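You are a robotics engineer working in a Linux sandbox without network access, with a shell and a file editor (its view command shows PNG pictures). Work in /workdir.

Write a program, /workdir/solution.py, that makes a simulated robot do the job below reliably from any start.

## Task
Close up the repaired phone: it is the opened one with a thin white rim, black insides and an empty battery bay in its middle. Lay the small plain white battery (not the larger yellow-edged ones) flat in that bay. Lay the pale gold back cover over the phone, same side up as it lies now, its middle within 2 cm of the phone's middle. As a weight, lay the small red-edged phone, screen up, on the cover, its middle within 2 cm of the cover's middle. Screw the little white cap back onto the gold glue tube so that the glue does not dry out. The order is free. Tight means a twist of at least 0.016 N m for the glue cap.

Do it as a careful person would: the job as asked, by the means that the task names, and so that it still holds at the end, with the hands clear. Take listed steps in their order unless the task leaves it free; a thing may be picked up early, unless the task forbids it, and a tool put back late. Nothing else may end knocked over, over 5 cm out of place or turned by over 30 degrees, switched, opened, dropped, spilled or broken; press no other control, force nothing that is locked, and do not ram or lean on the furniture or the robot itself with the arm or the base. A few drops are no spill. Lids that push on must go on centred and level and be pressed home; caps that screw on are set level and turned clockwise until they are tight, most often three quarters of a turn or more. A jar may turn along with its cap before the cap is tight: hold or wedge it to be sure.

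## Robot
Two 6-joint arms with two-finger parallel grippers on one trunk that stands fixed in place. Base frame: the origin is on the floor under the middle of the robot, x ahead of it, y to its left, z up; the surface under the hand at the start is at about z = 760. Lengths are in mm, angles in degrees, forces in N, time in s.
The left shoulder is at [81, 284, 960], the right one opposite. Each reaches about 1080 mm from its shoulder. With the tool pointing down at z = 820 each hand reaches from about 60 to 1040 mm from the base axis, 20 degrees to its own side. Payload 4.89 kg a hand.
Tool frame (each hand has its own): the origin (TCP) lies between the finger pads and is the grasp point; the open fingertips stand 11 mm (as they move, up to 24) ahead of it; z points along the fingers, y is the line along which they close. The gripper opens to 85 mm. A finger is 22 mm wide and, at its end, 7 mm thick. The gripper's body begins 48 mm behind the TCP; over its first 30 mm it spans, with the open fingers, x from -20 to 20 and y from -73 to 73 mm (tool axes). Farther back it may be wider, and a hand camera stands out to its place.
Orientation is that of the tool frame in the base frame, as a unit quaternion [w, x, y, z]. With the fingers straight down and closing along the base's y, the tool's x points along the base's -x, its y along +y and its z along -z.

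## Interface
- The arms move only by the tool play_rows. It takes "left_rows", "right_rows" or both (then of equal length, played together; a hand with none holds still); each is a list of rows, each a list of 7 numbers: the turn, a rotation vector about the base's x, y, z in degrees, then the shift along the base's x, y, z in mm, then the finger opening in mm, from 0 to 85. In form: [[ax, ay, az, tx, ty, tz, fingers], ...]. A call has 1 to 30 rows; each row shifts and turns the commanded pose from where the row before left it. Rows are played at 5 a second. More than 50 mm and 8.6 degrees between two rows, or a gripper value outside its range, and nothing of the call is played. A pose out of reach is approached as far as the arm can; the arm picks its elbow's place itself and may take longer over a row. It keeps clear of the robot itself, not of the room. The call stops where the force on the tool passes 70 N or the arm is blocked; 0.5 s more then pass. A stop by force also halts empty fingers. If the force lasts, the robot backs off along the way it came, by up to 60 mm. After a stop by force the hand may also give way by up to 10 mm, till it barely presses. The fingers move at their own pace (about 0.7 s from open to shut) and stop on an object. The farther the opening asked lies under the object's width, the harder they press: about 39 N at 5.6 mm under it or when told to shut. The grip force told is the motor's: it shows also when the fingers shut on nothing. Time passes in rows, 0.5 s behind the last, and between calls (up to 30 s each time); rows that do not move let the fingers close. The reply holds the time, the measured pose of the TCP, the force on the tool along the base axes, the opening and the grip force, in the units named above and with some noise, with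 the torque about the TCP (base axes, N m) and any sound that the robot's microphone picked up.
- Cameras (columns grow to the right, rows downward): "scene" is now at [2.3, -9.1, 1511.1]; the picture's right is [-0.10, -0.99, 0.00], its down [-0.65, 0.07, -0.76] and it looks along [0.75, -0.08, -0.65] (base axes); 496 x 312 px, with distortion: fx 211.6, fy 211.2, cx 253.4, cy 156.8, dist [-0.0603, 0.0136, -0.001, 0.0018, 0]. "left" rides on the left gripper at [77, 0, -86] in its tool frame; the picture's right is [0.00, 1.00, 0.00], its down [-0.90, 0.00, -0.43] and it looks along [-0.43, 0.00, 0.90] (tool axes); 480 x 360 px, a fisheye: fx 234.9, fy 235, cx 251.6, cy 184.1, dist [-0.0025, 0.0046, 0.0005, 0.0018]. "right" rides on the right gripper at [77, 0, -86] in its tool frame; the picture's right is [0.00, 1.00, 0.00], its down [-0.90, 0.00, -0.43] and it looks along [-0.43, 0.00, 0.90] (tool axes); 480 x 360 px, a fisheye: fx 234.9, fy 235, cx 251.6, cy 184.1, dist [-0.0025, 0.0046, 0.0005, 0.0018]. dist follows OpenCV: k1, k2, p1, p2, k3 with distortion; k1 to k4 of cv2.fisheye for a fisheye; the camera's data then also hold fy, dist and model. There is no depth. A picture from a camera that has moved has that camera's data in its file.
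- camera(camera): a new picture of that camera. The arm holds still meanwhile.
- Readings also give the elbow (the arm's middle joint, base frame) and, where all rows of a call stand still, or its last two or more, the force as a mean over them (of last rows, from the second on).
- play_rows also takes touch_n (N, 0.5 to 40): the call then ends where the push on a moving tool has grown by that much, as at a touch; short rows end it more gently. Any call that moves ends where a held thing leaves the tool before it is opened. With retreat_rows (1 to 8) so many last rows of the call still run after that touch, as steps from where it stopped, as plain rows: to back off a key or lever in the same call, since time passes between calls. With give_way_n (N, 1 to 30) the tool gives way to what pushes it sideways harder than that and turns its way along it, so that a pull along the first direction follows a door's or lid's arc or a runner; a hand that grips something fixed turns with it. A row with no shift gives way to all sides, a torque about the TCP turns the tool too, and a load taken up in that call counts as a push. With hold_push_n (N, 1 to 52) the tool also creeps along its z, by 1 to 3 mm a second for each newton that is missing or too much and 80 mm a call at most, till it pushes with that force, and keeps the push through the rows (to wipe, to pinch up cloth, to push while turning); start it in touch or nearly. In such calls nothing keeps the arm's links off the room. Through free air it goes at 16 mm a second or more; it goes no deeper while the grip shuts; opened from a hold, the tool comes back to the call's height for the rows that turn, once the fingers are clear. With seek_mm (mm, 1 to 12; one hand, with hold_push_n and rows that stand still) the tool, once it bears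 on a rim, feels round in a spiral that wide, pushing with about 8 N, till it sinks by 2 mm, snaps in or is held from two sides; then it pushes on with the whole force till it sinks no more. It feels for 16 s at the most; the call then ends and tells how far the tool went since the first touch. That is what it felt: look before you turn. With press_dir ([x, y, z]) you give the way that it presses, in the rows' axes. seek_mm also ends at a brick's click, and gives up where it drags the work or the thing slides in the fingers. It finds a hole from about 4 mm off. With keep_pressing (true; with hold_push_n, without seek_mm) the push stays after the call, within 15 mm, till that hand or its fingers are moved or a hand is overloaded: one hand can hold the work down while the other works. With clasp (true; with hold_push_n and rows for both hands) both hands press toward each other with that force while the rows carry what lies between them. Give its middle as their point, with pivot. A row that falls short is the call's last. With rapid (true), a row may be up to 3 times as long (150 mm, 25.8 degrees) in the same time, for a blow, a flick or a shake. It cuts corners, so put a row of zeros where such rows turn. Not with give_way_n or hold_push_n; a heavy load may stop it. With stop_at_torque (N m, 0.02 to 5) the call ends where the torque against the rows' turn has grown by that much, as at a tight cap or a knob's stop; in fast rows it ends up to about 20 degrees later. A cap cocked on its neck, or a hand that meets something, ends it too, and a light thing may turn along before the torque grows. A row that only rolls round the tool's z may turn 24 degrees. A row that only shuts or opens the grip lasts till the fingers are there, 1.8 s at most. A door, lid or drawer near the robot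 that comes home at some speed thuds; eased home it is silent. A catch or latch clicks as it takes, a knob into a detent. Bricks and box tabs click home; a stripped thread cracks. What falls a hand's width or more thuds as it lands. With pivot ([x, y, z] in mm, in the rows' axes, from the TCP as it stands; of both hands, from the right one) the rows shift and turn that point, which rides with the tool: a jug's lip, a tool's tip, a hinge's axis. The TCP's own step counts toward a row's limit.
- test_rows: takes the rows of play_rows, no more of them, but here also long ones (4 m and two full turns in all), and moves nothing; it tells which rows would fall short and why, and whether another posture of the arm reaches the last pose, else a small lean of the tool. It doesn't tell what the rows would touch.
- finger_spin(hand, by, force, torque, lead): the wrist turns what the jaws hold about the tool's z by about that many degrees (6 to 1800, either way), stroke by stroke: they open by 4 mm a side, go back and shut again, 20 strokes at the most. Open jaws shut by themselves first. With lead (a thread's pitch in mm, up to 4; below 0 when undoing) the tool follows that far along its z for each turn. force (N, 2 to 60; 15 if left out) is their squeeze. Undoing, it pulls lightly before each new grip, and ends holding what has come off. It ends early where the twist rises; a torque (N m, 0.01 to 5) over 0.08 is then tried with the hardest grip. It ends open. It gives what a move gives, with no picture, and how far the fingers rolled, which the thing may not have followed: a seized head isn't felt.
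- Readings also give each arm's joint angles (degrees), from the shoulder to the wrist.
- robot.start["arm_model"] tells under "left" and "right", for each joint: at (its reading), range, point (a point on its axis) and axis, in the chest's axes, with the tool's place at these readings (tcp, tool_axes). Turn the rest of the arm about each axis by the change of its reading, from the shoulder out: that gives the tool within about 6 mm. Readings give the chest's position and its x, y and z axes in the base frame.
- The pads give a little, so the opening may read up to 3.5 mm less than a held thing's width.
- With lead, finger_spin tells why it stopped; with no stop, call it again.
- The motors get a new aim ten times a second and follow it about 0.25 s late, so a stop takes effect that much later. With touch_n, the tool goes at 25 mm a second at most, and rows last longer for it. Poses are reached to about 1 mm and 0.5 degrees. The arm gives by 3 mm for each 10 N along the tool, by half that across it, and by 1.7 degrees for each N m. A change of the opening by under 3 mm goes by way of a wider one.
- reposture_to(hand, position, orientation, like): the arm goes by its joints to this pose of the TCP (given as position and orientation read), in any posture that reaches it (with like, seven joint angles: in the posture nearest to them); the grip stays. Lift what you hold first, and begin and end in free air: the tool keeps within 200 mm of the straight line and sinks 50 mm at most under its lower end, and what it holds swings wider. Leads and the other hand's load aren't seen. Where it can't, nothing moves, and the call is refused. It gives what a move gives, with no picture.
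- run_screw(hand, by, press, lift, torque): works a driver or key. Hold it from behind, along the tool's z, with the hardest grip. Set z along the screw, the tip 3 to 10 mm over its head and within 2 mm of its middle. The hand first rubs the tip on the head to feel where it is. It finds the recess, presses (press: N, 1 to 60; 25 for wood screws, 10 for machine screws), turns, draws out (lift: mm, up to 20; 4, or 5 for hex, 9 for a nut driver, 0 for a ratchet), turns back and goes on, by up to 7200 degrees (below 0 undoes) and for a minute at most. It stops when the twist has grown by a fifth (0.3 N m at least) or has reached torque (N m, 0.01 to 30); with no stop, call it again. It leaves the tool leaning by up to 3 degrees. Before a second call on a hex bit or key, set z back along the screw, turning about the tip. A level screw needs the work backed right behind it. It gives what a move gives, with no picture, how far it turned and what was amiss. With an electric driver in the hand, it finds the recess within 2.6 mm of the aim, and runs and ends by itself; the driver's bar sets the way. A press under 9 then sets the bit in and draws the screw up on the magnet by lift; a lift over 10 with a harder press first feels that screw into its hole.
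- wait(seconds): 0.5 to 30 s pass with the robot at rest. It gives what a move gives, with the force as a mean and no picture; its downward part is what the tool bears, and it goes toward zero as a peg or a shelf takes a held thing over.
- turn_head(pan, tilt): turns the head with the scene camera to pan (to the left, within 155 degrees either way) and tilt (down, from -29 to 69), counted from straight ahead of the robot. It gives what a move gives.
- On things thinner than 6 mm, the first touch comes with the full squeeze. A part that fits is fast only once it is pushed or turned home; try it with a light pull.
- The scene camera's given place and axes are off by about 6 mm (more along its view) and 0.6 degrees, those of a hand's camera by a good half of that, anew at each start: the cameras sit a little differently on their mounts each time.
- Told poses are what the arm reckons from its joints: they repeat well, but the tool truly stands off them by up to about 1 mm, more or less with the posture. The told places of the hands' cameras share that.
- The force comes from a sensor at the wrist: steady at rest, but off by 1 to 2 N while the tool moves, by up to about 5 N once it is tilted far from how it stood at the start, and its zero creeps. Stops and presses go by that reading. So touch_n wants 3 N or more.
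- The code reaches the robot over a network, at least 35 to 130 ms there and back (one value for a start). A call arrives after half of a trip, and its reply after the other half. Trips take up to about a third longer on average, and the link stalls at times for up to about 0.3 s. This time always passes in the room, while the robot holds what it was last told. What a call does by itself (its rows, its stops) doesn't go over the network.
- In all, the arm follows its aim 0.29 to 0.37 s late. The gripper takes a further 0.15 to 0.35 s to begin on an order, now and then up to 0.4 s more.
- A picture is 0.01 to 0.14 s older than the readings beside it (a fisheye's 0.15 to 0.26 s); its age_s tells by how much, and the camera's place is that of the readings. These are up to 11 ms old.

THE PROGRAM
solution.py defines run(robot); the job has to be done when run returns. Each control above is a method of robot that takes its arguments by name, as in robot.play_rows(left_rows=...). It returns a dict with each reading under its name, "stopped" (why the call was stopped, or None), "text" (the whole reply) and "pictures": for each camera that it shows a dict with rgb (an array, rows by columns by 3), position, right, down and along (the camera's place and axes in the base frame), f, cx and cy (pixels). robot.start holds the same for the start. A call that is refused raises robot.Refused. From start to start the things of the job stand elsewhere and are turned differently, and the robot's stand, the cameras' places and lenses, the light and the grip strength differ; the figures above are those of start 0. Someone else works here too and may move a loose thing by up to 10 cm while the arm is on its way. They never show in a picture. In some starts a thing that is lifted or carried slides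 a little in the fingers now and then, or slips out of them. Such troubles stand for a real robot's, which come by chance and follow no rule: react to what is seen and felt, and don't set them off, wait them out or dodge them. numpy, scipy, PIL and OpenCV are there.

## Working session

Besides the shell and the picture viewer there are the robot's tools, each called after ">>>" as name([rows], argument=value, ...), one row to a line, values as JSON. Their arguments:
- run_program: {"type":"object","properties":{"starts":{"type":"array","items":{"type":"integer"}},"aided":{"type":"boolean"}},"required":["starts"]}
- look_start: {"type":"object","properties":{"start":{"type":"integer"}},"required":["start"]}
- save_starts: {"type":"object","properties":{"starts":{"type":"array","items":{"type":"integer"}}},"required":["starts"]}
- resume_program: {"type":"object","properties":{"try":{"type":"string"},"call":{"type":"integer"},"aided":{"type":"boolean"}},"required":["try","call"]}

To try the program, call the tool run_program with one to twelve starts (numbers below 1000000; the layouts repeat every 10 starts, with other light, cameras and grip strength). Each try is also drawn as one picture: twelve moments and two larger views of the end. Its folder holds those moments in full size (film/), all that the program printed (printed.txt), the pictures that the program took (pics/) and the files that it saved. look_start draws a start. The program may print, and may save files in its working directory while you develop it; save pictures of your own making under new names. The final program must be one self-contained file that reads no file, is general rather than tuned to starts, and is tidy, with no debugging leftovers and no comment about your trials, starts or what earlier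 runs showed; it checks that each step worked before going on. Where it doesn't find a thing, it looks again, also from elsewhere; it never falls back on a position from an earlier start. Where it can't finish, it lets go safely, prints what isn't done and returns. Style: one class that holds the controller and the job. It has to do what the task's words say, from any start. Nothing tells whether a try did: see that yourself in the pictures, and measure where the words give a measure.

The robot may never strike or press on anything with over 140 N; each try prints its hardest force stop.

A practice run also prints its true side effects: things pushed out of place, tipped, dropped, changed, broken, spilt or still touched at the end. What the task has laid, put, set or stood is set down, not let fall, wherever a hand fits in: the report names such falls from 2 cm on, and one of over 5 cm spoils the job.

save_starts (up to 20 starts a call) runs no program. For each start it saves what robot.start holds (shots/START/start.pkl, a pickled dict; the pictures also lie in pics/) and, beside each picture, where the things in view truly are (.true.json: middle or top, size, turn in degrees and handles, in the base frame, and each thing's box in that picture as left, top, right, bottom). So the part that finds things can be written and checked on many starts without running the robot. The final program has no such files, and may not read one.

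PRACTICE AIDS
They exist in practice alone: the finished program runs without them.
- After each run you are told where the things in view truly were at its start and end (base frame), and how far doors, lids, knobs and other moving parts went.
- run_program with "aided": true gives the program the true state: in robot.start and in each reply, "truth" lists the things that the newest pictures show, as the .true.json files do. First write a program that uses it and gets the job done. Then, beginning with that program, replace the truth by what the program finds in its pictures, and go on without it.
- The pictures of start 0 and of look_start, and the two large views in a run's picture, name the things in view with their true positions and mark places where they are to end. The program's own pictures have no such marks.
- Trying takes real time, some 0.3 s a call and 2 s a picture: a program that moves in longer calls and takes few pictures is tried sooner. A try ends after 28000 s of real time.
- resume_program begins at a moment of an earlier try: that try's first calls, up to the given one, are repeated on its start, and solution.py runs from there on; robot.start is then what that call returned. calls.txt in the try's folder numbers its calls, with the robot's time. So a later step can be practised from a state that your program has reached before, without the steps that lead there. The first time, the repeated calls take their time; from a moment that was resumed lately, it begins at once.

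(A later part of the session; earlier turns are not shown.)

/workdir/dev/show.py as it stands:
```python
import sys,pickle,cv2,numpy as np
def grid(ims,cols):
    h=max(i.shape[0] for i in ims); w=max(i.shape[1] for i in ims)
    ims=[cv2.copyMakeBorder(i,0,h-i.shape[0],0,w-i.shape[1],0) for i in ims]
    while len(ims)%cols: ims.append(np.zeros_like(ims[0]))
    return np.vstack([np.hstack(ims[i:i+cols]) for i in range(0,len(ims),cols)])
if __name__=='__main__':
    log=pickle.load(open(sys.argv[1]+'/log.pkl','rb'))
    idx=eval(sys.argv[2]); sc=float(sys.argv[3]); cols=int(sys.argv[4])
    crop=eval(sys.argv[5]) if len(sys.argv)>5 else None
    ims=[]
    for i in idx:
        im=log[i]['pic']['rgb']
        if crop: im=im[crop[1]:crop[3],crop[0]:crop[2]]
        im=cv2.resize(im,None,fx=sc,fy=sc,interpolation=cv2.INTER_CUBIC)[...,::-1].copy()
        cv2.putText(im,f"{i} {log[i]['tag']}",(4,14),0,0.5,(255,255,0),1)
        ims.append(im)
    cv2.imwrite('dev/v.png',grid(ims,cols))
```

```bash
cd /workdir && sed -n 1,330p src/p2.py
```

```text
# ------------------------------------------------------------------------------ arms and grasps

SIDES = {'left': 1, 'right': -1}
OTHER = {'left': 'right', 'right': 'left'}


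def yaw_of(tool):
    return heading(tool[:3, 1]) - 90.0


def arm_state(hand, tool):
    """The reach to spare and the angles of the arm's first and last joints at a tool pose."""
    wrist = tool[:3, 3] - 242 * tool[:3, 2] - (60, 420 * SIDES[hand], 960)
    swing = heading(wrist) + SIDES[hand] * np.degrees(np.arcsin(134 / max(134, np.hypot(*wrist[:2]))))
    ahead, across = pose(yaw=swing)[:3, :2].T
    link = unit(np.cross(tool[:3, 2], across))
    forearm = wrist - 100 * link
    return 817 - np.hypot(forearm @ ahead, forearm[2]), swing, heading(-link @ tool[:3, :3])


def reaches(hand, *tools):
    states = [arm_state(hand, tool) for tool in tools]
    return all(6 < spare < 580 and abs(roll) < 170 for spare, _, roll in states)


def spin_between(hand, start, goal):
    """The change of yaw between two tool poses, the way round that the wrist's range allows."""
    rough = sum(arm_state(hand, goal)[1:]) - sum(arm_state(hand, start)[1:])
    return rough + wrap(yaw_of(goal) - yaw_of(start) - rough)


def steps_between(hand, start, goal, step):
    """The turns and shifts, one row each, that lead straight from one tool pose to another."""
    leans = [Rotation.from_matrix((pose(yaw=-yaw_of(tool)) @ tool)[:3, :3]) for tool in (start, goal)]
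    spin, bend = spin_between(hand, start, goal), (leans[1] * leans[0].inv()).as_rotvec(degrees=True)
    shift = goal[:3, 3] - start[:3, 3]
    count = int(max(np.linalg.norm(shift) / step, (abs(spin) + np.linalg.norm(bend)) / 8)) + 1
    shares = np.linspace(0, 1, count + 1)[:, None]
    turns = (Rotation.from_rotvec((yaw_of(start) + shares * spin) * UP, degrees=True)
             * Rotation.from_rotvec(shares * bend, degrees=True))
    return [[*turn, *shift / count] for turn in (turns[1:] * turns[:-1].inv()).as_rotvec(degrees=True)]


def raised(frame, height):
    return shifted(frame, UP * max(0.0, height - frame[2, 3]))


def corners(thing, frame):
    return apply(frame, [np.multiply(thing.size, (x, y, z))
                         for x in (-0.5, 0.5) for y in (-0.5, 0.5) for z in (0, 1)])


def gap_to(thing, frame, points):
    """The level distance from a thing's outline to the nearest of some points."""
    flat = pose(corners(thing, frame).mean(axis=0), heading(frame[:3, 0]))
    half = np.abs(apply(np.linalg.inv(flat), corners(thing, frame))[:, :2]).max(axis=0)
    beyond = np.abs(apply(np.linalg.inv(flat), points)[:, :2]) - half
    return float(np.linalg.norm(np.maximum(beyond, 0), axis=1).min())


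def finger_prints(tool, opening):
    """Points on the ends of the open fingers."""
    return apply(tool, [(x, side * (opening / 2 + y), fingertip(opening))
                        for x in (-11, 0, 11) for y in (0, 9) for side in (-1, 1)])


# tool: the hand's pose in the thing's frame; width: the thing's there; opening and shut: what the
# fingers are told before and after; tips: how high they end over the surface; cost: less is better.
Grasp = namedtuple('Grasp', 'tool width opening shut tips cost')


def grasps(thing, frame):
    """The ways to take hold of a thing that rests at a pose."""
    def from_above(yaws, width, places, tips, shut, gaps, cost=0.0):
        return [Grasp(pose(yaw=yaw) @ downward((x * np.cos(np.radians(yaw)) if yaw % 180 == 0 else x, 0,
                                                tips + fingertip(width))),
                      width, min(85, width + gap), shut, tips, cost + abs(x - places[0]) / 2 + (gaps[0] - gap))
                for yaw in yaws for x in places for gap in gaps]

    if thing is BATTERY:
        return (from_above((0, 180), 58, (0, -9, 9, -18, 18), 0.3, 50, (16, 8))
                + from_above((90, -90), 64, (0, -9, 9, -18, 18), 0.3, 56, (16, 8), cost=6))
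    if thing is COVER:
        return from_above((0, 180), 73, (0, -12, 12, -24, 24, -40, 40), 0.8, 65, (12, 7))
    if thing is RED_PHONE:  # its power key is on one side, 20 mm ahead of the middle
        return from_above((0, 180), 62, (-4, -12, -20, -28), 2.0, 54, (16, 8))
    if thing is TUBE and tilt(frame) < 90:
        return from_above((180,), 22, (10,), 0.5, 17, (24, 14))
    if thing is TUBE:
        return [grasp._replace(tool=np.linalg.inv(TUBE.lies[1][0]) @ grasp.tool)
                for grasp in from_above((180,), 22, (10,), 0.5, 17, (24, 14))]
    if tilt(frame) < 45:
        return from_above(range(0, 360, 30), 10, (0,), 7.0, 7, (26, 14))
    # A lying cap is taken aslant, so that it can be stood up with the hand aslant the other way.
    tool = np.linalg.inv(CAP.lies[1][0]) @ downward((-2.3, 0, 9.5), 0, 55) @ pose(-UP * fingertip(10))
    return [Grasp(tool, 10, 10 + gap, 7, 0.5, 26 - gap) for gap in (26, 14)]


# -------------------------------------------------------------------------------------- the job

class Trouble(Exception):
    """A step did not work. The job goes on from what the cameras show afterwards."""


Hold = namedtuple('Hold', 'thing inside grasp')  # inside: the thing's pose in the tool frame

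THINGS = (OPENED_PHONE, BATTERY, COVER, RED_PHONE, TUBE, CAP)  # the first four as they are stacked
BAY = pose((-18.5, -1, 4))  # the battery in the opened phone's frame
NECK = pose((30, 0, 9), pitch=90)  # the closed cap in the tube's frame
SWEEP = {'right': ((560, -220), (800, -220), (780, -40), (560, -40)),
         'left': ((560, 140), (860, 140), (880, 350), (560, 350))}
CLOTH = {'left': (620, 220), 'right': (620, -80)}  # where each hand's camera is calibrated
MAT = 12.0  # the work mat's thickness
ATTEMPTS = 8


class Job:
    """Finds the things with the hand cameras, stacks the phone's parts and caps the glue tube."""

    def __init__(self, robot):
        self.robot = robot
        self.readings = dict(robot.start)
        self.grip = {hand: 85.0 for hand in SIDES}
        self.mount = {hand: np.eye(4) for hand in SIDES}
        self.table = 760.0
        self.overview = []  # the latest pictures from high up
        self.places = {}  # where each thing that is not held was seen last, by name
        self.failed = {}  # tool poses at which a thing could not be grasped, by name
        self.held = {}
        self.parked = set()
        self.tube_home = None
        self.cap_on = self.cap_tight = False

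    # ----- moving

    def tool(self, hand):
        w, x, y, z = self.readings[hand + '_orientation']
        out = pose(self.readings[hand + '_position'])
        out[:3, :3] = Rotation.from_quat((x, y, z, w)).as_matrix()
        return out

    def call(self, control, **arguments):
        """Use one of the robot's controls and see that nothing was lost. Gives why it stopped."""
        try:
            self.readings.update(control(**arguments))
        except self.robot.Refused as refusal:
            raise Trouble(f'a move was refused: {refusal}') from None
        stopped = self.readings['stopped'] or ''
        slipped = 'left the tool' in stopped
        if slipped:
            self.readings.update(self.robot.wait(seconds=1.5))
        for hand, hold in list(self.held.items()):
            if self.readings[hand + '_opening'] < hold.grasp.shut + (hold.grasp.width - hold.grasp.shut) / 2:
                self.places[hold.thing.name] = self.fall_of(hand)
                del self.held[hand]
                raise Trouble(f'the {hold.thing.name} slipped out of the fingers')
        if slipped:
            raise Trouble('something slid in the fingers')
        return stopped

    def fall_of(self, hand):
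        """The spot on the table under a held thing."""
        frame = self.tool(hand) @ self.held[hand].inside
        return pose((*frame[:2, 3], self.table), heading(frame[:3, 0]))

    def play(self, hand, steps, **options):
        rows = [[*map(float, step), float(self.grip[hand])] for step in steps]
        self.parked.discard(hand)
        for i in range(0, len(rows), 30):
            stopped = self.call(self.robot.play_rows, **{hand + '_rows': rows[i:i + 30]}, **options)
            if stopped:
                return stopped
        return ''

    def move(self, hand, *goals, step=40.0, within=3.0):
        """Go through free air by way of these tool poses, and come to rest at the last."""
        def miss(goal):
            error = relative(goal, self.tool(hand))
            return max(np.linalg.norm(error[:3, 3]), np.degrees(Rotation.from_matrix(error[:3, :3]).magnitude()))

        for rest in (1, 2, 3):
            if max(map(miss, goals)) < within:
                return
            way = [self.tool(hand), *goals]
            steps = [s for a, b in zip(way, way[1:]) for s in steps_between(hand, a, b, step)]
            stopped = self.play(hand, steps + [np.zeros(6)] * rest)
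            if stopped:
                raise Trouble(f'the {hand} hand was stopped: {stopped}')
            goals = goals[-1:]
        if miss(goals[0]) > 3.0:
            raise Trouble(f'the {hand} hand cannot get to its pose')

    def travel(self, hand, goal, height=None, within=3.0):
        """Go up to a safe height, across, and down to the goal."""
        height = self.table + 72 if height is None else height
        if OTHER[hand] not in self.held:
            self.park(OTHER[hand])
        self.move(hand, raised(self.tool(hand), height), raised(goal, height), goal, within=within)

    def park(self, hand):
        if hand not in self.parked:
            self.move(hand, raised(self.tool(hand), self.table + 72))
            self.grip[hand] = 85.0
            self.move(hand, downward((520, 400 * SIDES[hand], self.table + 260)))
            self.parked.add(hand)

    def fingers(self, hand, opening):
        self.grip[hand] = opening
        self.play(hand, [np.zeros(6)] * 3)

    def lower(self, hand, depth):
        """Go slowly down till the hand touches something. Tells whether it did."""
        count = int(depth / 1.2) + 1
        return bool(self.play(hand, [(0, 0, 0, 0, 0, -depth / count)] * count, touch_n=3))

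    # ----- seeing

    def view(self, hand):
        picture = self.robot.camera(camera=hand)['pictures'][hand]
        view = make_view(picture, self.tool(hand), self.readings[hand + '_opening'])
        return view._replace(eye=view.eye @ self.mount[hand])

    def view_of(self, hand, spot, distance, yaw, pitch):
        """A picture with a spot in its middle; at a pitch of 25 the camera looks straight down."""
        turn = downward((0, 0, 0), yaw, pitch)
        self.travel(hand, shifted(turn, spot - apply(turn, CAMERA_AT + distance * CAMERA_ALONG)))
        return self.view(hand)

    def calibrate(self, hand):
        """Find how a hand's camera truly sits, and the table's height. Gives the pictures as taken."""
        views, spot = [], np.array([*CLOTH[hand], self.table])
        for turn in (0, 40):
            views += [self.view_of(hand, spot, distance, yaw + turn, pitch) for distance, yaw, pitch in
                      ((260, 80, 0), (260, 0, 0), (260, 0, 25), (260, -80, 0), (200, -40, -10))]
            mount, level, agreed = calibrate(views, spot, self.table, 10.0)
            if agreed >= 60:
                self.mount[hand], self.table = mount, level
                self.overview += [view._replace(eye=view.eye @ mount) for view in views]
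                return views
        raise Trouble(f'the {hand} camera could not be calibrated')

    def feel_table(self, hand):
        """The table's height as the fingertips feel it at a free spot."""
        spot = self.free_spots(None, CLOTH[hand])[0][:3, 3]
        self.grip[hand] = 40.0
        self.travel(hand, downward(spot + UP * (fingertip(40) + 12)))
        if not self.lower(hand, 22):
            raise Trouble('the table was not felt')
        return self.tool(hand)[2, 3] - fingertip(40)

    def sweep(self, hand, yaw=0.0):
        """Take pictures of this hand's half of the table."""
        for x, y in SWEEP[hand]:
            self.travel(hand, downward((x, y, self.table + 170), yaw))
            self.overview.append(self.view(hand))

    def covers(self, thing):
        """The things that may lie on this one and hide it."""
        names = [other.name for other in THINGS]
        above = THINGS[names.index(thing.name) + 1:4] if thing.name in names[:3] else ()
        return [(other, self.places[other.name]) for other in above if other.name in self.places]

    def levels(self, thing):
        return (self.table + MAT,) if thing is OPENED_PHONE else (self.table, self.table + MAT + 5)

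    def candidates(self, thing, views, levels):
        """Likely poses of a thing in pictures from high up, the best first."""
        found = []
        for view in views:
            centre = on_level(view, view.lens[1] - (0, 40), self.table)
            for score, guess in (item for level in levels for item in search(view, thing, level, centre, 200, 2)):
                if in_sight(view, corners(thing, guess)).all():
                    found.append((score, guess, view))
        ranked = []
        for score, guess, view in sorted(found, key=lambda item: -item[0])[:16]:
            frame, met = fit([view], thing, guess, FLAT)
            colours = [zone_score(v, thing, frame) for v in views if in_sight(v, corners(thing, frame)).all()]
            ranked.append((score * met * np.mean(colours or 0.0), frame))
        best = []
        for score, frame in sorted(ranked, key=lambda item: -item[0]):
            if score > 0.2 and all(apart(frame, other) > 30 for other in best):
                best.append(frame)
        return best[:3]

    def close_views(self, spot):
        """Two pictures of a spot from close by, with the hand that suits it best."""
        options = []
        for hand in (hand for hand in SIDES if hand not in self.held):
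            for yaw in range(0, 360, 20):
                tools = [downward(spot + UP * 72, yaw) @ pose((x, y, 0)) for x, y in ((-45, 30), (-20, -30))]
                if reaches(hand, *tools):
                    aside = SIDES[hand] * (-115 - spot[1]) > 0
                    options.append((abs(spin_between(hand, self.tool(hand), tools[0])) + 400 * aside, hand, tools))
        if not options:
            return []
        _, hand, tools = min(options, key=lambda option: option[0])
        self.travel(hand, tools[0])
        self.grip[hand] = 85.0
        views = []
        for tool in tools:
            self.move(hand, tool)
            views.append(self.view(hand))
        return views

    def inspect(self, thing, guess):
        """Look for a thing from close by. Gives its pose, or None."""
        covers, best = self.covers(thing), None
        for _ in range(2):
            views = self.close_views(guess[:3, 3] * (1, 1, 0) + UP * max(self.table, corners(thing, guess)[:, 2].min()))
            if not views:
                return None
            score, best = recognise(views, thing, guess, self.levels(thing), covers)
            if score < 0.25 or score > 0.45 and apart(best, guess) < 30:
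                break
            guess = best
        return best if score > 0.45 else None

    def guesses(self, thing):
        """Where to look for a thing: where it was, round about there, then all over the table."""
        if thing.name in self.places:
            last = self.places[thing.name]
            yield last
            hand = 'left' if last[1, 3] > -115 else 'right'
            spot = np.array([min(last[0, 3], 880), last[1, 3], self.table])
            if hand not in self.held:
                yield from self.candidates(thing, [self.view_of(hand, spot, 260, 0, 0)], self.levels(thing))
        yield from self.candidates(thing, self.overview, self.levels(thing)[:1])
        for yaw in (40, -40):
```

```bash
cd /workdir && sed -n 330,660p src/p2.py; cat dev/wrap.py dev/build.sh dev/lg.py
```

```text
        for yaw in (40, -40):
            self.overview = []
            for hand in (hand for hand in SIDES if hand not in self.held):
                self.sweep(hand, yaw)
            yield from self.candidates(thing, self.overview, self.levels(thing))

    def find(self, thing):
        for guess in self.guesses(thing):
            frame = self.inspect(thing, guess)
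            if frame is not None:
                self.places[thing.name] = frame
                return frame
        self.places.pop(thing.name, None)
        raise Trouble(f'the {thing.name} was not found')

    def survey(self):
        """Calibrate the cameras by sight and touch, and see roughly where the things are."""
        views, levels = {}, []
        for hand in SIDES:
            views[hand] = self.calibrate(hand)
            self.sweep(hand)
        for thing in THINGS:
            for frame in self.candidates(thing, self.overview, self.levels(thing)[:1])[:1]:
                self.places[thing.name] = frame
        for hand in reversed(SIDES):
            level = self.feel_table(hand)
            if abs(level - self.table) < 3.5:
                self.mount[hand] = calibrate(views[hand], CLOTH[hand], level, 0.02)[0]
                levels.append(level)
        self.table = float(np.mean(levels or self.table))

    # ----- taking and laying things

    def room(self, thing, points):
        """The distance from some points to the nearest other thing that stands up to their height."""
        others = [(other, self.places[other.name]) for other in THINGS
                  if other is not thing and other.name in self.places]
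        return min([gap_to(other, frame, points) for other, frame in others
                    if corners(other, frame)[:, 2].max() > points[:, 2].min() + 2.5], default=999.0)

    def free_spots(self, thing, near):
        """Poses for a thing in the middle of the table where it has room, turned every way."""
        spots = [pose((x, y, self.table)) for x in range(500, 701, 40) for y in range(-150, 251, 50)]
        best = max(spots, key=lambda spot: min(110, self.room(thing, spot[None, :3, 3]))
                   - 0.05 * np.linalg.norm(spot[:2, 3] - near[:2]))
        return [best @ pose(yaw=yaw) for yaw in range(0, 360, 45)]

    def plan(self, thing, frame, goals, hands=tuple(SIDES)):
        """The best hand, grasp and goal to bring a thing from its pose to one of the goals, or None."""
        options = []
        for grasp in grasps(thing, frame):
            take = frame @ grasp.tool
            cost = grasp.cost + 10 * max(0.0, 4 - self.room(thing, finger_prints(take, grasp.opening)))
            cost += sum(40 * np.exp(-apart(take, tool) / 15) * abs(take[:3, 1] @ tool[:3, 1])
                        for tool in self.failed.get(thing.name, ()))
            cost += 200 * abs(take[2, 1]) - 15 * np.clip((take - frame @ pose(UP * grasp.tool[2, 3]))[2, 3], -1, 1) * (thing is BATTERY)
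            for hand in hands:
                for rank, goal in enumerate(goals):
                    lay = goal @ grasp.tool
                    if reaches(hand, take, lay, *(raised(tool, self.table + 72) for tool in (take, lay))):
                        turns = abs(spin_between(hand, take, lay)) + abs(arm_state(hand, take)[2])
                        options.append((cost + rank + turns / 50 + apart(take, self.tool(hand)) / 100,
                                        hand, grasp, goal))
        return min(options, key=lambda option: option[0])[1:] if options else None

    def pick(self, hand, thing, frame, grasp):
        """Take hold of a thing. The fingertips feel for the surface first, to grip at the right depth."""
        take = frame @ grasp.tool
        swing = (fingertip(grasp.width) - fingertip(grasp.opening)) * -take[2, 2] + grasp.tips
        self.travel(hand, raised(take, self.table + 72))
        self.grip[hand] = grasp.opening
        top = corners(thing, frame)[:, 2].max() - finger_prints(take, grasp.opening)[:, 2].min()
        self.move(hand, shifted(take, UP * (min(top, 20) + 5)), step=20, within=0.7)
        touched = self.lower(hand, self.tool(hand)[2, 3] - take[2, 3] + swing + 3.5)
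        rise = max(-1.5, self.tool(hand)[2, 3] + swing - take[2, 3]) if touched else 0.0
        self.move(hand, shifted(take, UP * rise), within=0.5)

        view = self.view(hand)
        seen, met = fit([view], thing, frame, (4, 4, 0.5, 0.5, 0.5, 3), self.covers(thing))
        if met < 0.4 or apart(seen, frame) > 4 or zone_score(view, thing, seen) < 0.4:
            raise Trouble(f'the {thing.name} is not where it was')
        self.failed.setdefault(thing.name, []).append(take)
        if grasp.tips + rise > thing.size[2] - 1.5:
            raise Trouble(f'the fingers cannot get down beside the {thing.name}')
        self.move(hand, shifted(take, (*(seen - frame)[:2, 3], rise)), within=0.7)
        self.fingers(hand, grasp.shut)
        if abs(self.readings[hand + '_opening'] - grasp.width) > (grasp.width - grasp.shut) / 2:
            self.fingers(hand, grasp.opening)
            raise Trouble(f'the fingers missed the {thing.name}')
        inside = relative(self.tool(hand), seen)
        inside[1, 3] = np.linalg.inv(grasp.tool)[1, 3]  # shutting centres it between the fingers
        self.held[hand] = Hold(thing, inside, grasp)
        del self.places[thing.name], self.failed[thing.name]

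    def carry(self, hand, goal, within=3.0):
        """Bring a held thing to a pose, keeping it just over the other things."""
        hold = self.held[hand]
        tops = [corners(thing, self.places[thing.name])[:, 2].max() for thing in THINGS if thing.name in self.places]
        tool = goal @ np.linalg.inv(hold.inside)
        hang = max(end[2, 3] - corners(hold.thing, end @ hold.inside)[:, 2].min() for end in (self.tool(hand), tool))
        self.travel(hand, tool, max(*tops, self.table + 21) + 12 + hang, within)

    def check_hold(self, hand):
        """Measure how a held thing sits in the fingers. Gives the picture."""
        hold, view = self.held[hand], self.view(hand)
        if hold.thing is not CAP:
            across = abs(hold.inside[1, 1]) > 0.5
            slack = (4, 1, 3, 1, 4, 1) if across else (1, 4, 3, 4, 1, 1)
            frame, met = fit([view], hold.thing, view.tool @ hold.inside, slack)
            if met < 0.4:
                raise Trouble(f'the {hold.thing.name} does not sit well in the fingers')
            self.held[hand] = hold._replace(inside=relative(view.tool, frame))
        return view

    def set_down(self, hand, goal):
        """Lower a held thing onto its goal till it touches, let go of it and lift the hand off."""
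        hold = self.held[hand]
        self.move(hand, shifted(goal, UP * 8) @ np.linalg.inv(hold.inside), step=10, within=0.5)
        if not self.lower(hand, 18):
            self.lower(hand, MAT + 10)
        del self.held[hand]
        self.places[hold.thing.name] = self.tool(hand) @ hold.inside
        self.fingers(hand, min(85, hold.grasp.width + 10))
        self.move(hand, shifted(self.tool(hand), UP * 25), step=10)

    def bring(self, thing, frame, goals, hands=tuple(SIDES), base=None):
        """Take a thing and lay it at one of the goals, or first where the right hand for that gets at it."""
        plan = self.plan(thing, frame, goals, hands)
        if plan is None:
            plan, base = self.plan(thing, frame, self.free_spots(thing, frame[:3, 3])), None
        if plan is None:
            raise Trouble(f'the {thing.name} is out of reach')
        hand, grasp, goal = plan
        self.pick(hand, thing, frame, grasp)
        self.lay(hand, goal, base)

    def lay(self, hand, goal, base=None):
        """Carry a held thing to its goal and set it down; `base` is the thing that it is to lie on."""
        self.carry(hand, shifted(goal, UP * 14))
        view = self.check_hold(hand)
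        if base is not None:
            hold, before = self.held[hand], self.places[base.name]
            covers = self.covers(base) + [(hold.thing, view.tool @ hold.inside)]
            if len(find_edges(view, base.edges, before, covers, 1.0)[0]) >= 30:
                now, met = fit([view], base, before, (2, 2, 0.3, 0.3, 0.3, 1), covers, reach=3.0)
                if met < 0.35:
                    raise Trouble(f'the {base.name} is not where it was')
                goal = now @ relative(before, goal)
        self.set_down(hand, goal)

    def let_go(self):
        """Lay down whatever is held and lift the hands clear."""
        for _ in range(ATTEMPTS):
            try:
                for hand in sorted(self.held, key=lambda hand: self.held[hand].thing is TUBE):
                    hold = self.held[hand]
                    if hold.thing is TUBE:
                        self.lay_tube(hand)
                        continue
                    spots = [spot for spot in self.free_spots(hold.thing, self.tool(hand)[:3, 3])
                             if reaches(hand, spot @ np.linalg.inv(hold.inside))]
                    spot = min(spots, key=lambda spot: abs(
                        spin_between(hand, self.tool(hand), spot @ np.linalg.inv(hold.inside))))
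                    self.carry(hand, shifted(spot, UP * 14))
                    self.set_down(hand, spot)
                for hand in SIDES:
                    self.move(hand, raised(self.tool(hand), self.table + 72))
                return
            except Trouble as trouble:
                print(f'While letting go: {trouble}.')

    # ----- the phone

    def stack(self, thing, base, seat, tolerance):
        """See whether a thing lies at its seat on the base; if not, lay it there and tell False."""
        frame = self.find(thing)
        hidden = thing is not BATTERY and base.name in self.places and apart(frame, self.places[base.name]) < 70
        goal = (self.places[base.name] if hidden else self.find(base)) @ seat
        error = relative(goal, frame)
        askew = abs(wrap(2 * heading(error[:3, 0]))) / 2
        if np.linalg.norm(error[:2, 3]) < tolerance and askew < tolerance + 1 and tilt(error) < 2.5 and abs(error[2, 3]) < 4:
            return True
        self.bring(thing, frame, [goal] if thing is BATTERY else [goal, goal @ pose(yaw=180)], base=base)
        return False

    def lay_battery(self):
        return self.stack(BATTERY, OPENED_PHONE, BAY, 4.0)

    def lay_cover(self):
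        return self.stack(COVER, OPENED_PHONE, pose((0, 0, 8)), 8.0)

    def lay_weight(self):
        return self.stack(RED_PHONE, COVER, pose((0, 0, 1)), 9.0)

    # ----- the glue

    def stand_tube(self, hand):
        """Hold the tube upright in front of the robot, with the hand pointing back at it."""
        tool = downward((560, 30 * SIDES[hand], self.table + 100), 25 * SIDES[hand]) @ pose(pitch=90)
        self.carry(hand, downward(tool[:3, 3] - UP * 55, yaw_of(tool)) @ self.held[hand].inside)
        self.check_hold(hand)
        axis = (tool @ self.held[hand].inside)[:3, 0]
        tool[:3, :3] = Rotation.from_rotvec(np.cross(axis, UP)).as_matrix() @ tool[:3, :3]
        self.move(hand, tool)
        self.check_hold(hand)

    def lay_tube(self, hand):
        """Lay the held tube back where it came from."""
        tool, hold = self.tool(hand), self.held[hand]
        if tool[2, 2] > -0.8:
            self.move(hand, downward((*tool[:2, 3], self.table + 55), yaw_of(tool)))
        rest = lie_of(TUBE, self.tool(hand) @ hold.inside)[0]
        self.carry(hand, shifted(self.tube_home @ rest, UP * 14))
        self.set_down(hand, self.tube_home @ rest)

    def find_neck(self, hand, holder, yaw):
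        """Where the tube's neck is, seen from above by the hand that brings the cap."""
        guess = pose((self.tool(holder) @ self.held[holder].inside @ NECK)[:3, 3])
        views = []
        for x in (-70, -40):
            self.move(hand, downward(guess[:3, 3] + UP * 55, yaw) @ pose((x, 0, 0)))
            views.append(self.view(hand))
        starts = [shifted(guess, (x, y, 0)) for x in (-4, 0, 4) for y in (-4, 0, 4)]
        neck, met = max((fit(views, NOZZLE, start, (4, 4, 1, 0.3, 0.3, 0.3), reach=3.0) for start in starts),
                        key=lambda result: result[1])
        if met < 0.4:
            raise Trouble('the neck of the glue tube was not found')
        return neck[:3, 3]

    def start_cap(self, hand, holder):
        """Set the held cap on the upright tube and give it half a turn."""
        yaw = yaw_of(self.tool(holder)) + 130
        top = (self.tool(holder) @ self.held[holder].inside @ NECK)[:3, 3] + UP * 55
        here = self.tool(hand)
        self.move(hand, downward((*here[:2, 3], top[2]), yaw))
        neck = self.find_neck(hand, holder, yaw)
        closed = downward((0, 0, 0), yaw)
        closed = shifted(closed, neck - (closed @ self.held[hand].inside)[:3, 3])
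        for offset in ((0, 0), (2, 0), (-2, 0), (0, 2), (0, -2)):
            self.move(hand, shifted(closed @ pose((*offset, 0)), UP * 24), step=15, within=0.4)
            if self.lower(hand, 30) and self.tool(hand)[2, 3] < closed[2, 3] + 9:
                break
            self.move(hand, shifted(self.tool(hand), UP * (closed[2, 3] + 24 - self.tool(hand)[2, 3])), step=10)
        else:
            self.move(hand, shifted(closed, UP * 30), downward((*here[:2, 3], top[2]), yaw))
            raise Trouble('the cap does not go onto the neck')
        self.play(hand, [(0, 0, -8, 0, 0, 0)] * 23, hold_push_n=2.5)
        del self.held[hand]
        self.cap_on = True

    def tighten(self, hand):
        """Turn the cap till it holds against the twist twice in a row."""
        for _ in range(5):
            stopped = self.call(self.robot.finger_spin, hand=hand, by=540, force=15, torque=0.05, lead=1)
            if 'twist' in stopped and abs(self.readings['fingers rolled']) < 15:
                self.cap_tight = True
                break
        self.fingers(hand, 30)
        self.move(hand, shifted(self.tool(hand), UP * 45), step=20)
        self.park(hand)

    def close_glue(self):
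        """See whether the glue tube is closed and back in its place; if not, work toward it and tell False."""
        tube = self.find(TUBE)
        if self.cap_tight:
            if apart(tube, self.tube_home) < 20 and angle_between(tube[:3, 0], self.tube_home[:3, 0]) < 18:
                return True
            self.bring(TUBE, tube, [self.tube_home @ lie_of(TUBE, tube)[0]])
            return False
        if self.tube_home is None:
            self.tube_home = pose((*tube[:2, 3], self.table), heading(tube[:3, 0]))
        home = [self.tube_home @ lie_of(TUBE, tube)[0]]
        plan = self.plan(TUBE, tube, home, ['left']) or self.plan(TUBE, tube, home, ['right'])
        if plan is None:
            raise Trouble('the glue tube is out of reach')
        holder, hand = plan[0], OTHER[plan[0]]
        cap = self.find(CAP)
        waiting = [pose((540, 280 * SIDES[hand], self.table + 33), yaw) for yaw in range(0, 360, 30)]
        cap_plan = self.plan(CAP, cap, waiting, [hand])
        if tilt(cap) > 45 or cap_plan is None:
            self.bring(CAP, cap, self.free_spots(CAP, cap[:3, 3]))
            return False
        self.pick(hand, CAP, cap, cap_plan[1])
        self.carry(hand, cap_plan[2])
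        self.pick(holder, TUBE, tube, plan[1])
        self.stand_tube(holder)
        self.start_cap(hand, holder)
        self.tighten(hand)
        self.lay_tube(holder)
        return False

    # ----- all of it

    def achieve(self, step):
        """Repeat a step till it reports that its aim is met."""
        for _ in range(ATTEMPTS):
            try:
                if step():
                    return True
            except Trouble as trouble:
                print(f'{str(trouble).capitalize()}; trying again.')
                self.let_go()
        return False

    def run(self):
        self.survey()
        undone = []
        for aim, step in (('the battery in its bay', self.lay_battery), ('the cover on the phone', self.lay_cover),
                          ('the red phone on the cover', self.lay_weight)):
            if undone or not self.achieve(step):
                undone.append(aim)
        if not self.achieve(self.close_glue):
            undone.append('the glue tube closed')
        for hand in SIDES:
            self.park(hand)
        print('Not done: ' + ', '.join(undone) + '.' if undone else 'All done.')


def run(robot):
    Job(robot).run()


# ======== DEV WRAPPER
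import pickle, time, traceback
np.set_printoptions(precision=1, suppress=True, linewidth=200)
DBG = []
def dbg(*a):
    DBG.append(' '.join(str(x) for x in a))
def short(f):
    r = Rotation.from_matrix(f[:3, :3]).as_euler('ZYX', degrees=True)
    return np.r_[f[:3, 3], r]
class Proxy:
    def __init__(s, robot):
        s.r = robot; s.start = robot.start; s.Refused = robot.Refused; s.log = [('start', {}, robot.start)]
    def __getattr__(s, name):
        f = getattr(s.r, name)
        def g(**kw):
            try: rep = f(**kw)
            except s.Refused as e:
                s.log.append((name, kw, str(e))); raise
            s.log.append((name, kw, rep))
            if rep.get('stopped') and 'as much as was asked' not in rep['stopped']: dbg(f'  [{len(s.log)-1}] t={rep.get("t")} {name}: {rep["stopped"][:90]}', rep.get('fingers rolled', ''))
            return rep
        return g
def trace(name, show):
    f = globals()[name]
    def g(*a, **k):
        out = f(*a, **k); dbg(show(out, *a, **k)); return out
    globals()[name] = g
def tracem(name, show):
    f = getattr(Job, name)
    def g(self, *a, **k):
        try: out = f(self, *a, **k)
        except Trouble as t:
            dbg(f'[{len(self.robot.log)-1}] {name} TROUBLE {t}'); raise
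        dbg(f'[{len(self.robot.log)-1}]', show(self, out, *a, **k)); return out
    setattr(Job, name, g)
trace('recognise', lambda o, v, th, *a: f'  recognise {th.name} {o[0]:.2f} {short(o[1])}')
trace('calibrate', lambda o, *a: f'  calibrate {short(o[0])} {o[1]:.1f} {o[2]}')
_fit = fit
def fit(views, thing, guess, slack, covers=(), reach=6.0):
    out = _fit(views, thing, guess, slack, covers, reach)
    import sys
    who = sys._getframe(1).f_code.co_name
    if who not in ('recognise', 'candidates', '<genexpr>'): dbg(f'  fit in {who} {thing.name} met {out[1]:.2f} d={short(relative(guess, out[0]))}')
    return out
tracem('pick', lambda s, o, h, th, f, g: f'picked {th.name} {h} {short(g.tool)} open {s.readings[h+"_opening"]} F {s.readings[h+"_gripper_force"]} tool {short(s.tool(h))}')
tracem('lower', lambda s, o, h, d: f'lower {d:.1f} {o} z={s.tool(h)[2,3]:.1f} tips={s.tool(h)[2,3]-fingertip(s.readings[h+"_opening"]):.1f} F={s.readings[h+"_force"]}')
tracem('set_down', lambda s, o, h, g: f'set down goal {short(g)}')
tracem('survey', lambda s, o: 'survey ' + ' '.join(f'{k}{short(v)[:4]}' for k, v in s.places.items()))
tracem('feel_table', lambda s, o, *a: f'table felt {o:.1f}')
tracem('find_neck', lambda s, o, *a: f'neck {o}')
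def run(robot):
    p = Proxy(robot); t = time.process_time()
    job = Job(p)
    try:
        if 'SETUP' in globals(): SETUP(job)
        else: job.run()
    except Exception:
        print(traceback.format_exc()[-900:])
    print(f'calls {len(p.log)} t {job.readings["t"]} cpu {time.process_time()-t:.0f}')
    open('dbg.txt', 'w').write('\n'.join(DBG) + '\n')
    if not globals().get('REPLAY'): pickle.dump(p.log, open('log.pkl', 'wb'))
#!/bin/bash
# build.sh final | dev [extra.py]
cd /workdir
if [ "$1" = final ]; then cat src/p1.py src/p2.py > solution.py; else cat src/p1.py src/p2.py dev/wrap.py $2 > solution.py; fi
python3 -c "import ast;ast.parse(open('solution.py').read())" && wc -l solution.py
import sys,os,pickle; sys.path[:0]=['/workdir/dev','/workdir/src']
import numpy as np
exec(open('/workdir/src/p1.py').read()+open('/workdir/src/p2.py').read())
from show import grid
np.set_printoptions(precision=1,suppress=True,linewidth=200)
def short(f): return np.r_[f[:3,3],Rotation.from_matrix(f[:3,:3]).as_euler('ZYX',degrees=True)]
def toolof(rd,h):
    w,x,y,z=rd[h+'_orientation']; o=pose(rd[h+'_position']); o[:3,:3]=Rotation.from_quat((x,y,z,w)).as_matrix(); return o
def load(run,calfrom=None):
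    """views by call number, table height"""
    log=pickle.load(open(f'/workdir/runs/{run}/log.pkl','rb')); rd={}; V={}; H={}
    for i,(name,kw,rep) in enumerate(log):
        if isinstance(rep,str): continue
        if name=='camera':
            h=kw['camera']; V[i]=make_view(rep['pictures'][h],toolof(rd,h),rd[h+'_opening']); H[i]=h
        else: rd.update(rep)
    c=f'/workdir/runs/{calfrom or run}/cal.pkl'
    if os.path.exists(c): C=pickle.load(open(c,'rb'))
    else:
        C={h:calibrate([V[i] for i in V if H[i]==h][:5],(620,y),760,10) for h,y in (('right',-80),('left',220))}; pickle.dump(C,open(c,'wb'))
    return {i:v._replace(eye=v.eye@C[H[i]][0]) for i,v in V.items()},np.mean([c[1] for c in C.values()]),log
def overlay(v,thing,frame,sc=4,covers=(),pad=12):
    pts,n,tg,st=find_edges(v,thing.edges,frame,covers,1.0); px=project(v,apply(frame,pts))
    lo=np.maximum(px.min(0)-pad,0).astype(int); hi=(px.max(0)+pad).astype(int)
    im=cv2.resize(v.rgb[lo[1]:hi[1],lo[0]:hi[0]],None,fx=sc,fy=sc,interpolation=cv2.INTER_CUBIC).clip(0,255).astype(np.uint8)[...,::-1].copy()
    for p,t,s in zip(px,tg,st):
        a=tuple(((p-lo+.5)*sc).astype(int)); b=tuple(((t-lo+.5)*sc).astype(int))
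        cv2.circle(im,a,1,(0,255,0) if s>0.03 else (255,0,255),-1)
        if s>0.03: cv2.line(im,a,b,(255,255,0),1)
    return im
def pic(v,sc=1,label=''):
    im=cv2.resize(v.rgb,None,fx=sc,fy=sc,interpolation=cv2.INTER_CUBIC).clip(0,255).astype(np.uint8)[...,::-1].copy(); cv2.putText(im,str(label),(4,16),0,.6,(255,255,0),2); return im
def out(ims,cols): cv2.imwrite('/workdir/dev/v.png',grid(ims,cols))
if __name__=='__main__':
    V,z,log=load(sys.argv[1]); idx=eval(sys.argv[2]); idx=[i for i in idx if i in V]
    out([pic(V[i],float(sys.argv[3]),i) for i in idx],int(sys.argv[4]))
```

```bash
cd /workdir && for s in 0 2 9; do echo == $s; cat runs/014_start$s/dbg.txt | cut -c1-220 | head -90; done; ls runs/014_start9 runs/014_start9/film
```

```text
== 0
  calibrate [-3.9 -0.8 -0.5  0.2  0.1 -0.1] 758.0 532
  calibrate [ 2.5  2.1  2.6 -0.4  0.1 -0.4] 759.3 476
[40] lower 22.0 True z=781.5 tips=759.3 F=[1.6, 0.2, 0.0]
[40] table felt 759.2
  calibrate [ 2.5  2.1  2.6 -0.4  0.1 -0.4] 759.2 465
[44] lower 22.0 True z=781.9 tips=759.7 F=[-0.5, 0.1, 1.3]
[44] table felt 759.6
  calibrate [-4.  -0.8 -0.5  0.2  0.1 -0.1] 758.0 536
[44] survey opened phone[873.  228.8 771.2   0.2] battery[586.3 360.6 759.3 162.3] back cover[720.4 245.4 759.1   0.3] red phone[544.6 -21.1 759.4   0.6] glue tube[719.1  -0.5 759.3  45.2] glue cap[ 719.2 -129.1  759.3  
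  recognise battery 0.99 [586.1 360.7 759.2 162.2   0.    0. ]
  recognise opened phone 0.82 [873.5 228.1 770.9   0.4   0.    0. ]
[55] lower 12.3 True z=774.7 tips=759.9 F=[0.4, -0.2, 0.8]
  fit in pick battery met 0.88 d=[-0.1  0.1 -0.3  0.1  0.2 -0. ]
[58] picked battery left [  0.    0.   19.5 180.    0.  180. ] open 58.0 F 38.4 tool [586.  360.8 779.1 -17.8  -0.1 179.7]
  fit in check_hold battery met 0.96 d=[-0.3  0.3 -0.1 -0.  -0.4  0. ]
  fit in lay opened phone met 0.84 d=[-0.9  0.1 -0.  -0.1 -0.   0. ]
[62] lower 18.0 True z=797.6 tips=778.4 F=[0.0, 0.1, 1.6]
[64] set down goal [854.  227.1 774.8   0.3  -0.    0. ]
  recognise battery 1.00 [853.4 227.  774.3   0.3   0.3   0.3]
  recognise opened phone 0.86 [873.2 227.9 771.    0.5   0.    0. ]
  recognise back cover 0.91 [720.3 244.7 759.1   0.2   0.    0. ]
  recognise opened phone 0.73 [872.6 227.4 771.    0.5   0.    0. ]
[83] lower 14.3 True z=770.3 tips=759.4 F=[0.3, 0.1, 0.9]
  fit in pick back cover met 0.85 d=[-0.   0.1 -0.4  0.  -0.1 -0. ]
[86] picked back cover left [  0.   0.  16. 180.   0. 180.] open 72.8 F 38.3 tool [720.6 244.7 775.8 180.    0.  180. ]
  fit in check_hold back cover met 0.85 d=[ 0.1  0.5 -0.2  0.2  0.5  0.1]
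[91] lower 18.0 True z=795.4 tips=780.2 F=[0.2, 0.4, 0.9]
[93] set down goal [872.6 227.4 779.    0.5   0.    0. ]
  recognise back cover 0.74 [872.4 226.9 777.3   0.2  -0.1   1.6]
  recognise red phone 0.92 [545.  -21.1 758.9   0.2   0.    0. ]
  recognise back cover 0.73 [872.4 228.1 777.4   0.3   0.   -2.2]
[110] lower 18.4 True z=773.0 tips=759.5 F=[0.3, 0.4, 0.9]
  fit in pick red phone met 0.95 d=[-0.2  0.3 -0.1  0.   0.  -0. ]
[113] picked red phone left [ -4.    0.   20.2 180.    0.  180. ] open 61.9 F 37.9 tool [ 540.9  -20.9  779.5 -179.9   -0.1  180. ]
  fit in check_hold red phone met 0.84 d=[ 0.2  0.6 -0.2 -0.   0.  -0.1]
  fit in lay back cover met 0.89 d=[ 0.2 -0.2 -0.   0.1 -0.   0. ]
[119] lower 18.0 True z=804.0 tips=785.8 F=[0.4, 0.5, 0.8]
[121] set down goal [872.6 227.9 778.4   0.4   0.   -2.2]
  recognise red phone 0.85 [872.6 227.2 778.7   0.5   0.3  -1.9]
  recognise glue tube 0.79 [719.1  -2.5 758.   45.   -1.1  -2.3]
  recognise glue cap 0.79 [ 719.5 -129.1  762.4   -0.     0.4    0.2]
[137] lower 29.7 True z=782.1 tips=759.4 F=[-0.5, -0.1, -0.2]
  fit in pick glue cap met 0.46 d=[-0.1  0.9 -0.  -0.   0.   0. ]
[141] pick TROUBLE the glue cap is not where it was
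  recognise glue tube 0.67 [718.7  -1.6 759.3  45.2   0.    0. ]
  recognise glue cap 0.66 [ 719.5 -129.2  759.7   -1.5    0.     0. ]
[157] lower 29.7 True z=782.5 tips=759.8 F=[-0.2, 0.1, -0.4]
  fit in pick glue cap met 0.70 d=[ 1.6 -0.1  0.   0.   0.1  0. ]
[162] picked glue cap right [  0.   0.  31. 180.   0. 180.] open 10.3 F 23.4 tool [ 721.6 -129.3  790.6  178.2   -0.1  179.7]
[167] lower 26.6 True z=780.9 tips=759.6 F=[-0.1, 0.5, 1.1]
  fit in pick glue tube met 0.86 d=[ 0.4 -0.8  0.  -0.5 -0.2 -0. ]
[172] picked glue tube left [ 10.   -0.   24.3  -0.    0.  180. ] open 22.3 F 23.4 tool [ 726.2    5.5  784.2   45.     0.1 -179.9]
  fit in check_hold glue tube met 0.81 d=[ 0.4 -0.1  0.9 -0.2  0.1  0.2]
  fit in check_hold glue tube met 0.76 d=[-0.8  0.   1.  -0.  -0.1  0.1]
[181] neck [546.8  24.1 879.5]
[185] lower 30.0 True z=911.8 tips=887.8 F=[0.3, 0.9, -0.4]
  [187] t=374.4 finger_spin: the twist at the wrist rose to the torque asked for 350.0
  [188] t=387.2 finger_spin: the twist at the wrist rose to the torque asked for 7.0
[197] lower 18.0 True z=783.9 tips=760.1 F=[0.3, 0.4, 1.3]
[199] set down goal [719.1  -2.5 759.4  45.    0.    0. ]
  recognise glue tube 0.77 [718.8  -2.  759.1  44.9   0.    0. ]
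== 2
  calibrate [  1.8  -1.7 -11.1  -0.    0.   -0. ] 759.3 306
  [16] t=28.2 play_rows: stopped in row 9 (left hand): the arm was blocked (forearm on something outside); the comm 
[16] survey TROUBLE the left hand was stopped: stopped in row 9 (left hand): the arm was blocked (forearm on something outside); the commanded pose is now the measured one
== 9
  calibrate [1.  1.4 4.7 0.2 0.1 0. ] 758.5 518
  calibrate [-1.4 -1.6 -3.3  0.   0.4  0.1] 759.9 456
[40] lower 22.0 True z=782.6 tips=760.4 F=[-0.4, 0.6, 0.9]
[40] table felt 760.3
  calibrate [-1.4 -1.6 -3.4  0.   0.4  0.1] 759.9 451
[44] lower 22.0 True z=782.5 tips=760.3 F=[-0.2, 0.7, 1.1]
[44] table felt 760.2
  calibrate [ 1.   1.4  4.7  0.2  0.1 -0. ] 758.5 523
[44] survey opened phone[922.3 227.5 771.9   0.2] battery[774.1 433.4 759.9  67.7] back cover[536.5 232.8 759.6   0.2] red phone[634.6 -39.1 759.8   0. ] glue tube[768.5  -2.7 759.9  44.8] glue cap[ 769.4 -129.9  759.9  
  [45] t=107.3 play_rows: stopped in row 14 (left hand): the arm was blocked (forearm on something outside); the com 
  [46] t=108.8 play_rows: stopped in row 4 (left hand): the arm was blocked (forearm on something outside); the comm 
  [47] t=111.0 play_rows: stopped in row 4 (left hand): the arm was blocked (forearm on something outside); the comm 
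  [48] t=112.4 play_rows: stopped in row 4 (left hand): the arm was blocked (forearm on something outside); the comm 
  [50] t=115.1 play_rows: stopped in row 3 (left hand): the arm was blocked (forearm on something outside); the comm 
  [52] t=118.5 play_rows: stopped in row 2 (left hand): the arm was blocked (forearm on something outside); the comm 
  [53] t=119.9 play_rows: stopped in row 4 (left hand): the arm was blocked (forearm on something outside); the comm 
  [56] t=124.7 play_rows: stopped in row 2 (left hand): the arm was blocked (forearm on something outside); the comm 
  recognise glue tube 0.68 [768.2  -3.4 760.1  45.2   0.    0. ]
  recognise glue cap 0.83 [ 769.6 -130.   760.4   -1.4    0.     0. ]
[68] lower 29.7 True z=783.0 tips=760.3 F=[-0.6, 0.1, 1.2]
  fit in pick glue cap met 0.69 d=[ 0.4  0.3 -0.   0.   0.1 -0. ]
[76] picked glue cap right [  0.   0.  31. 180.   0. 180.] open 10.6 F 12.2 tool [ 769.2 -129.2  791.5  178.6    0.1 -179.8]
[80] lower 26.6 True z=781.5 tips=760.2 F=[0.0, 0.5, 0.3]
  fit in pick glue tube met 0.81 d=[ 0.6 -0.4  0.  -0.4 -0.1 -0. ]
[84] picked glue tube left [ 10.   -0.   24.3  -0.    0.  180. ] open 22.4 F 19.0 tool [776.    4.5 784.3  44.8   0.  179.9]
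  fit in check_hold glue tube met 0.77 d=[ 1.   0.   0.4 -0.   0.2  0.2]
  fit in check_hold glue tube met 0.77 d=[-1.  -0.5  0.8  0.1 -0.4  0. ]
  [89] t=191.2 play_rows: stopped in row 10 (right hand): the held thing left the tool; the commanded pose is now th 
[96] lower 18.0 True z=784.4 tips=760.6 F=[0.0, 0.7, 0.7]
[98] set down goal [768.2  -3.4 760.3  45.2   0.    0. ]
  recognise glue tube 0.85 [765.3  -5.3 759.1  45.2  -0.2   0.9]
  recognise glue cap 0.85 [ 539.  -278.6  760.4  -30.1    0.     0. ]
[111] lower 29.5 True z=783.4 tips=760.6 F=[-0.7, 0.1, 0.6]
  fit in pick glue cap met 0.73 d=[ 0.3  0.1  0.   0.   0.1 -0. ]
[116] picked glue cap right [   0.    0.   31. -150.    0. -180.] open 9.9 F 26.7 tool [ 539.2 -279.   791.6 -179.9    0.1 -179.9]
[122] lower 26.8 True z=782.1 tips=760.7 F=[-0.6, 0.2, 0.3]
  fit in pick glue tube met 0.60 d=[-0.3  0.1  0.1  0.1  0.1 -0. ]
[127] picked glue tube left [ 10.   -0.   24.3  -0.    0.  180. ] open 22.4 F 18.8 tool [ 772.4    0.9  784.7   44.9   -0.2 -178.9]
  fit in check_hold glue tube met 0.70 d=[ 1.3  0.1  0.5 -0.1  0.3  0.1]
  fit in check_hold glue tube met 0.75 d=[-1.1 -0.1  0.9  0.2 -0.4  0. ]
  [133] t=282.4 play_rows: stopped in row 8 (right hand): the held thing left the tool; the commanded pose is now the 
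[134] find_neck TROUBLE the glue cap slipped out of the fingers
[141] lower 18.0 True z=785.4 tips=761.6 F=[0.1, 0.6, 0.9]
[143] set down goal [768.2  -3.4 760.3  45.2   0.    0. ]
  recognise glue tube 0.79 [765.5  -5.8 760.2  44.8   0.    0. ]
  recognise glue cap 0.29 [ 535.2 -187.5  783.6    0.     0.1    0.2]
  recognise glue cap 0.97 [ 530.6 -230.1  760.3    0.4    0.     0. ]
[160] lower 29.2 True z=783.0 tips=760.3 F=[-0.9, 0.7, 1.5]
  fit in pick glue cap met 0.73 d=[ 0.2  0.  -0.   0.   0.1 -0. ]
[163] picked glue cap right [  0.   0.  31. 180.   0. 180.] open 10.6 F 11.2 tool [ 530.8 -230.3  791.5 -179.5   -0.1  180. ]
[168] lower 26.0 True z=781.7 tips=760.4 F=[-0.3, 0.4, 1.5]
  fit in pick glue tube met 0.72 d=[ 0.3  0.1  0.   0.  -0.2 -0. ]
[171] picked glue tube left [ 10.   -0.   24.3  -0.    0.  180. ] open 22.4 F 19.3 tool [ 772.6    1.   784.4   45.    -0.3 -179.9]
  fit in check_hold glue tube met 0.73 d=[-0.3 -0.   0.7  0.   0.5  0. ]
  fit in check_hold glue tube met 0.72 d=[-1.3  0.1  0.3  0.3  0.1 -0.1]
[180] neck [545.8  24.1 878.1]
[184] lower 30.0 True z=912.1 tips=888.1 F=[-0.2, 0.8, 1.2]
  [186] t=432.4 finger_spin: the twist at the wrist rose to the torque asked for 361.0
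  [187] t=444.9 finger_spin: the twist at the wrist rose to the torque asked for 6.0
[196] lower 18.0 True z=785.0 tips=761.2 F=[0.0, 0.4, 0.7]
[198] set down goal [768.2  -3.4 760.3  45.2   0.    0. ]
  recognise glue tube 0.77 [764.7  -8.  760.1  45.    0.    0. ]
runs/014_start9:
calls.txt
dbg.txt
film
film.png
log.pkl
pics
printed.txt
solution.py

runs/014_start9/film:
00_0s.png
01_19s.png
02_44s.png
03_63s.png
04_107s.png
05_128s.png
06_168s.png
07_199s.png
08_251s.png
09_299s.png
10_378s.png
11_479s.png
```

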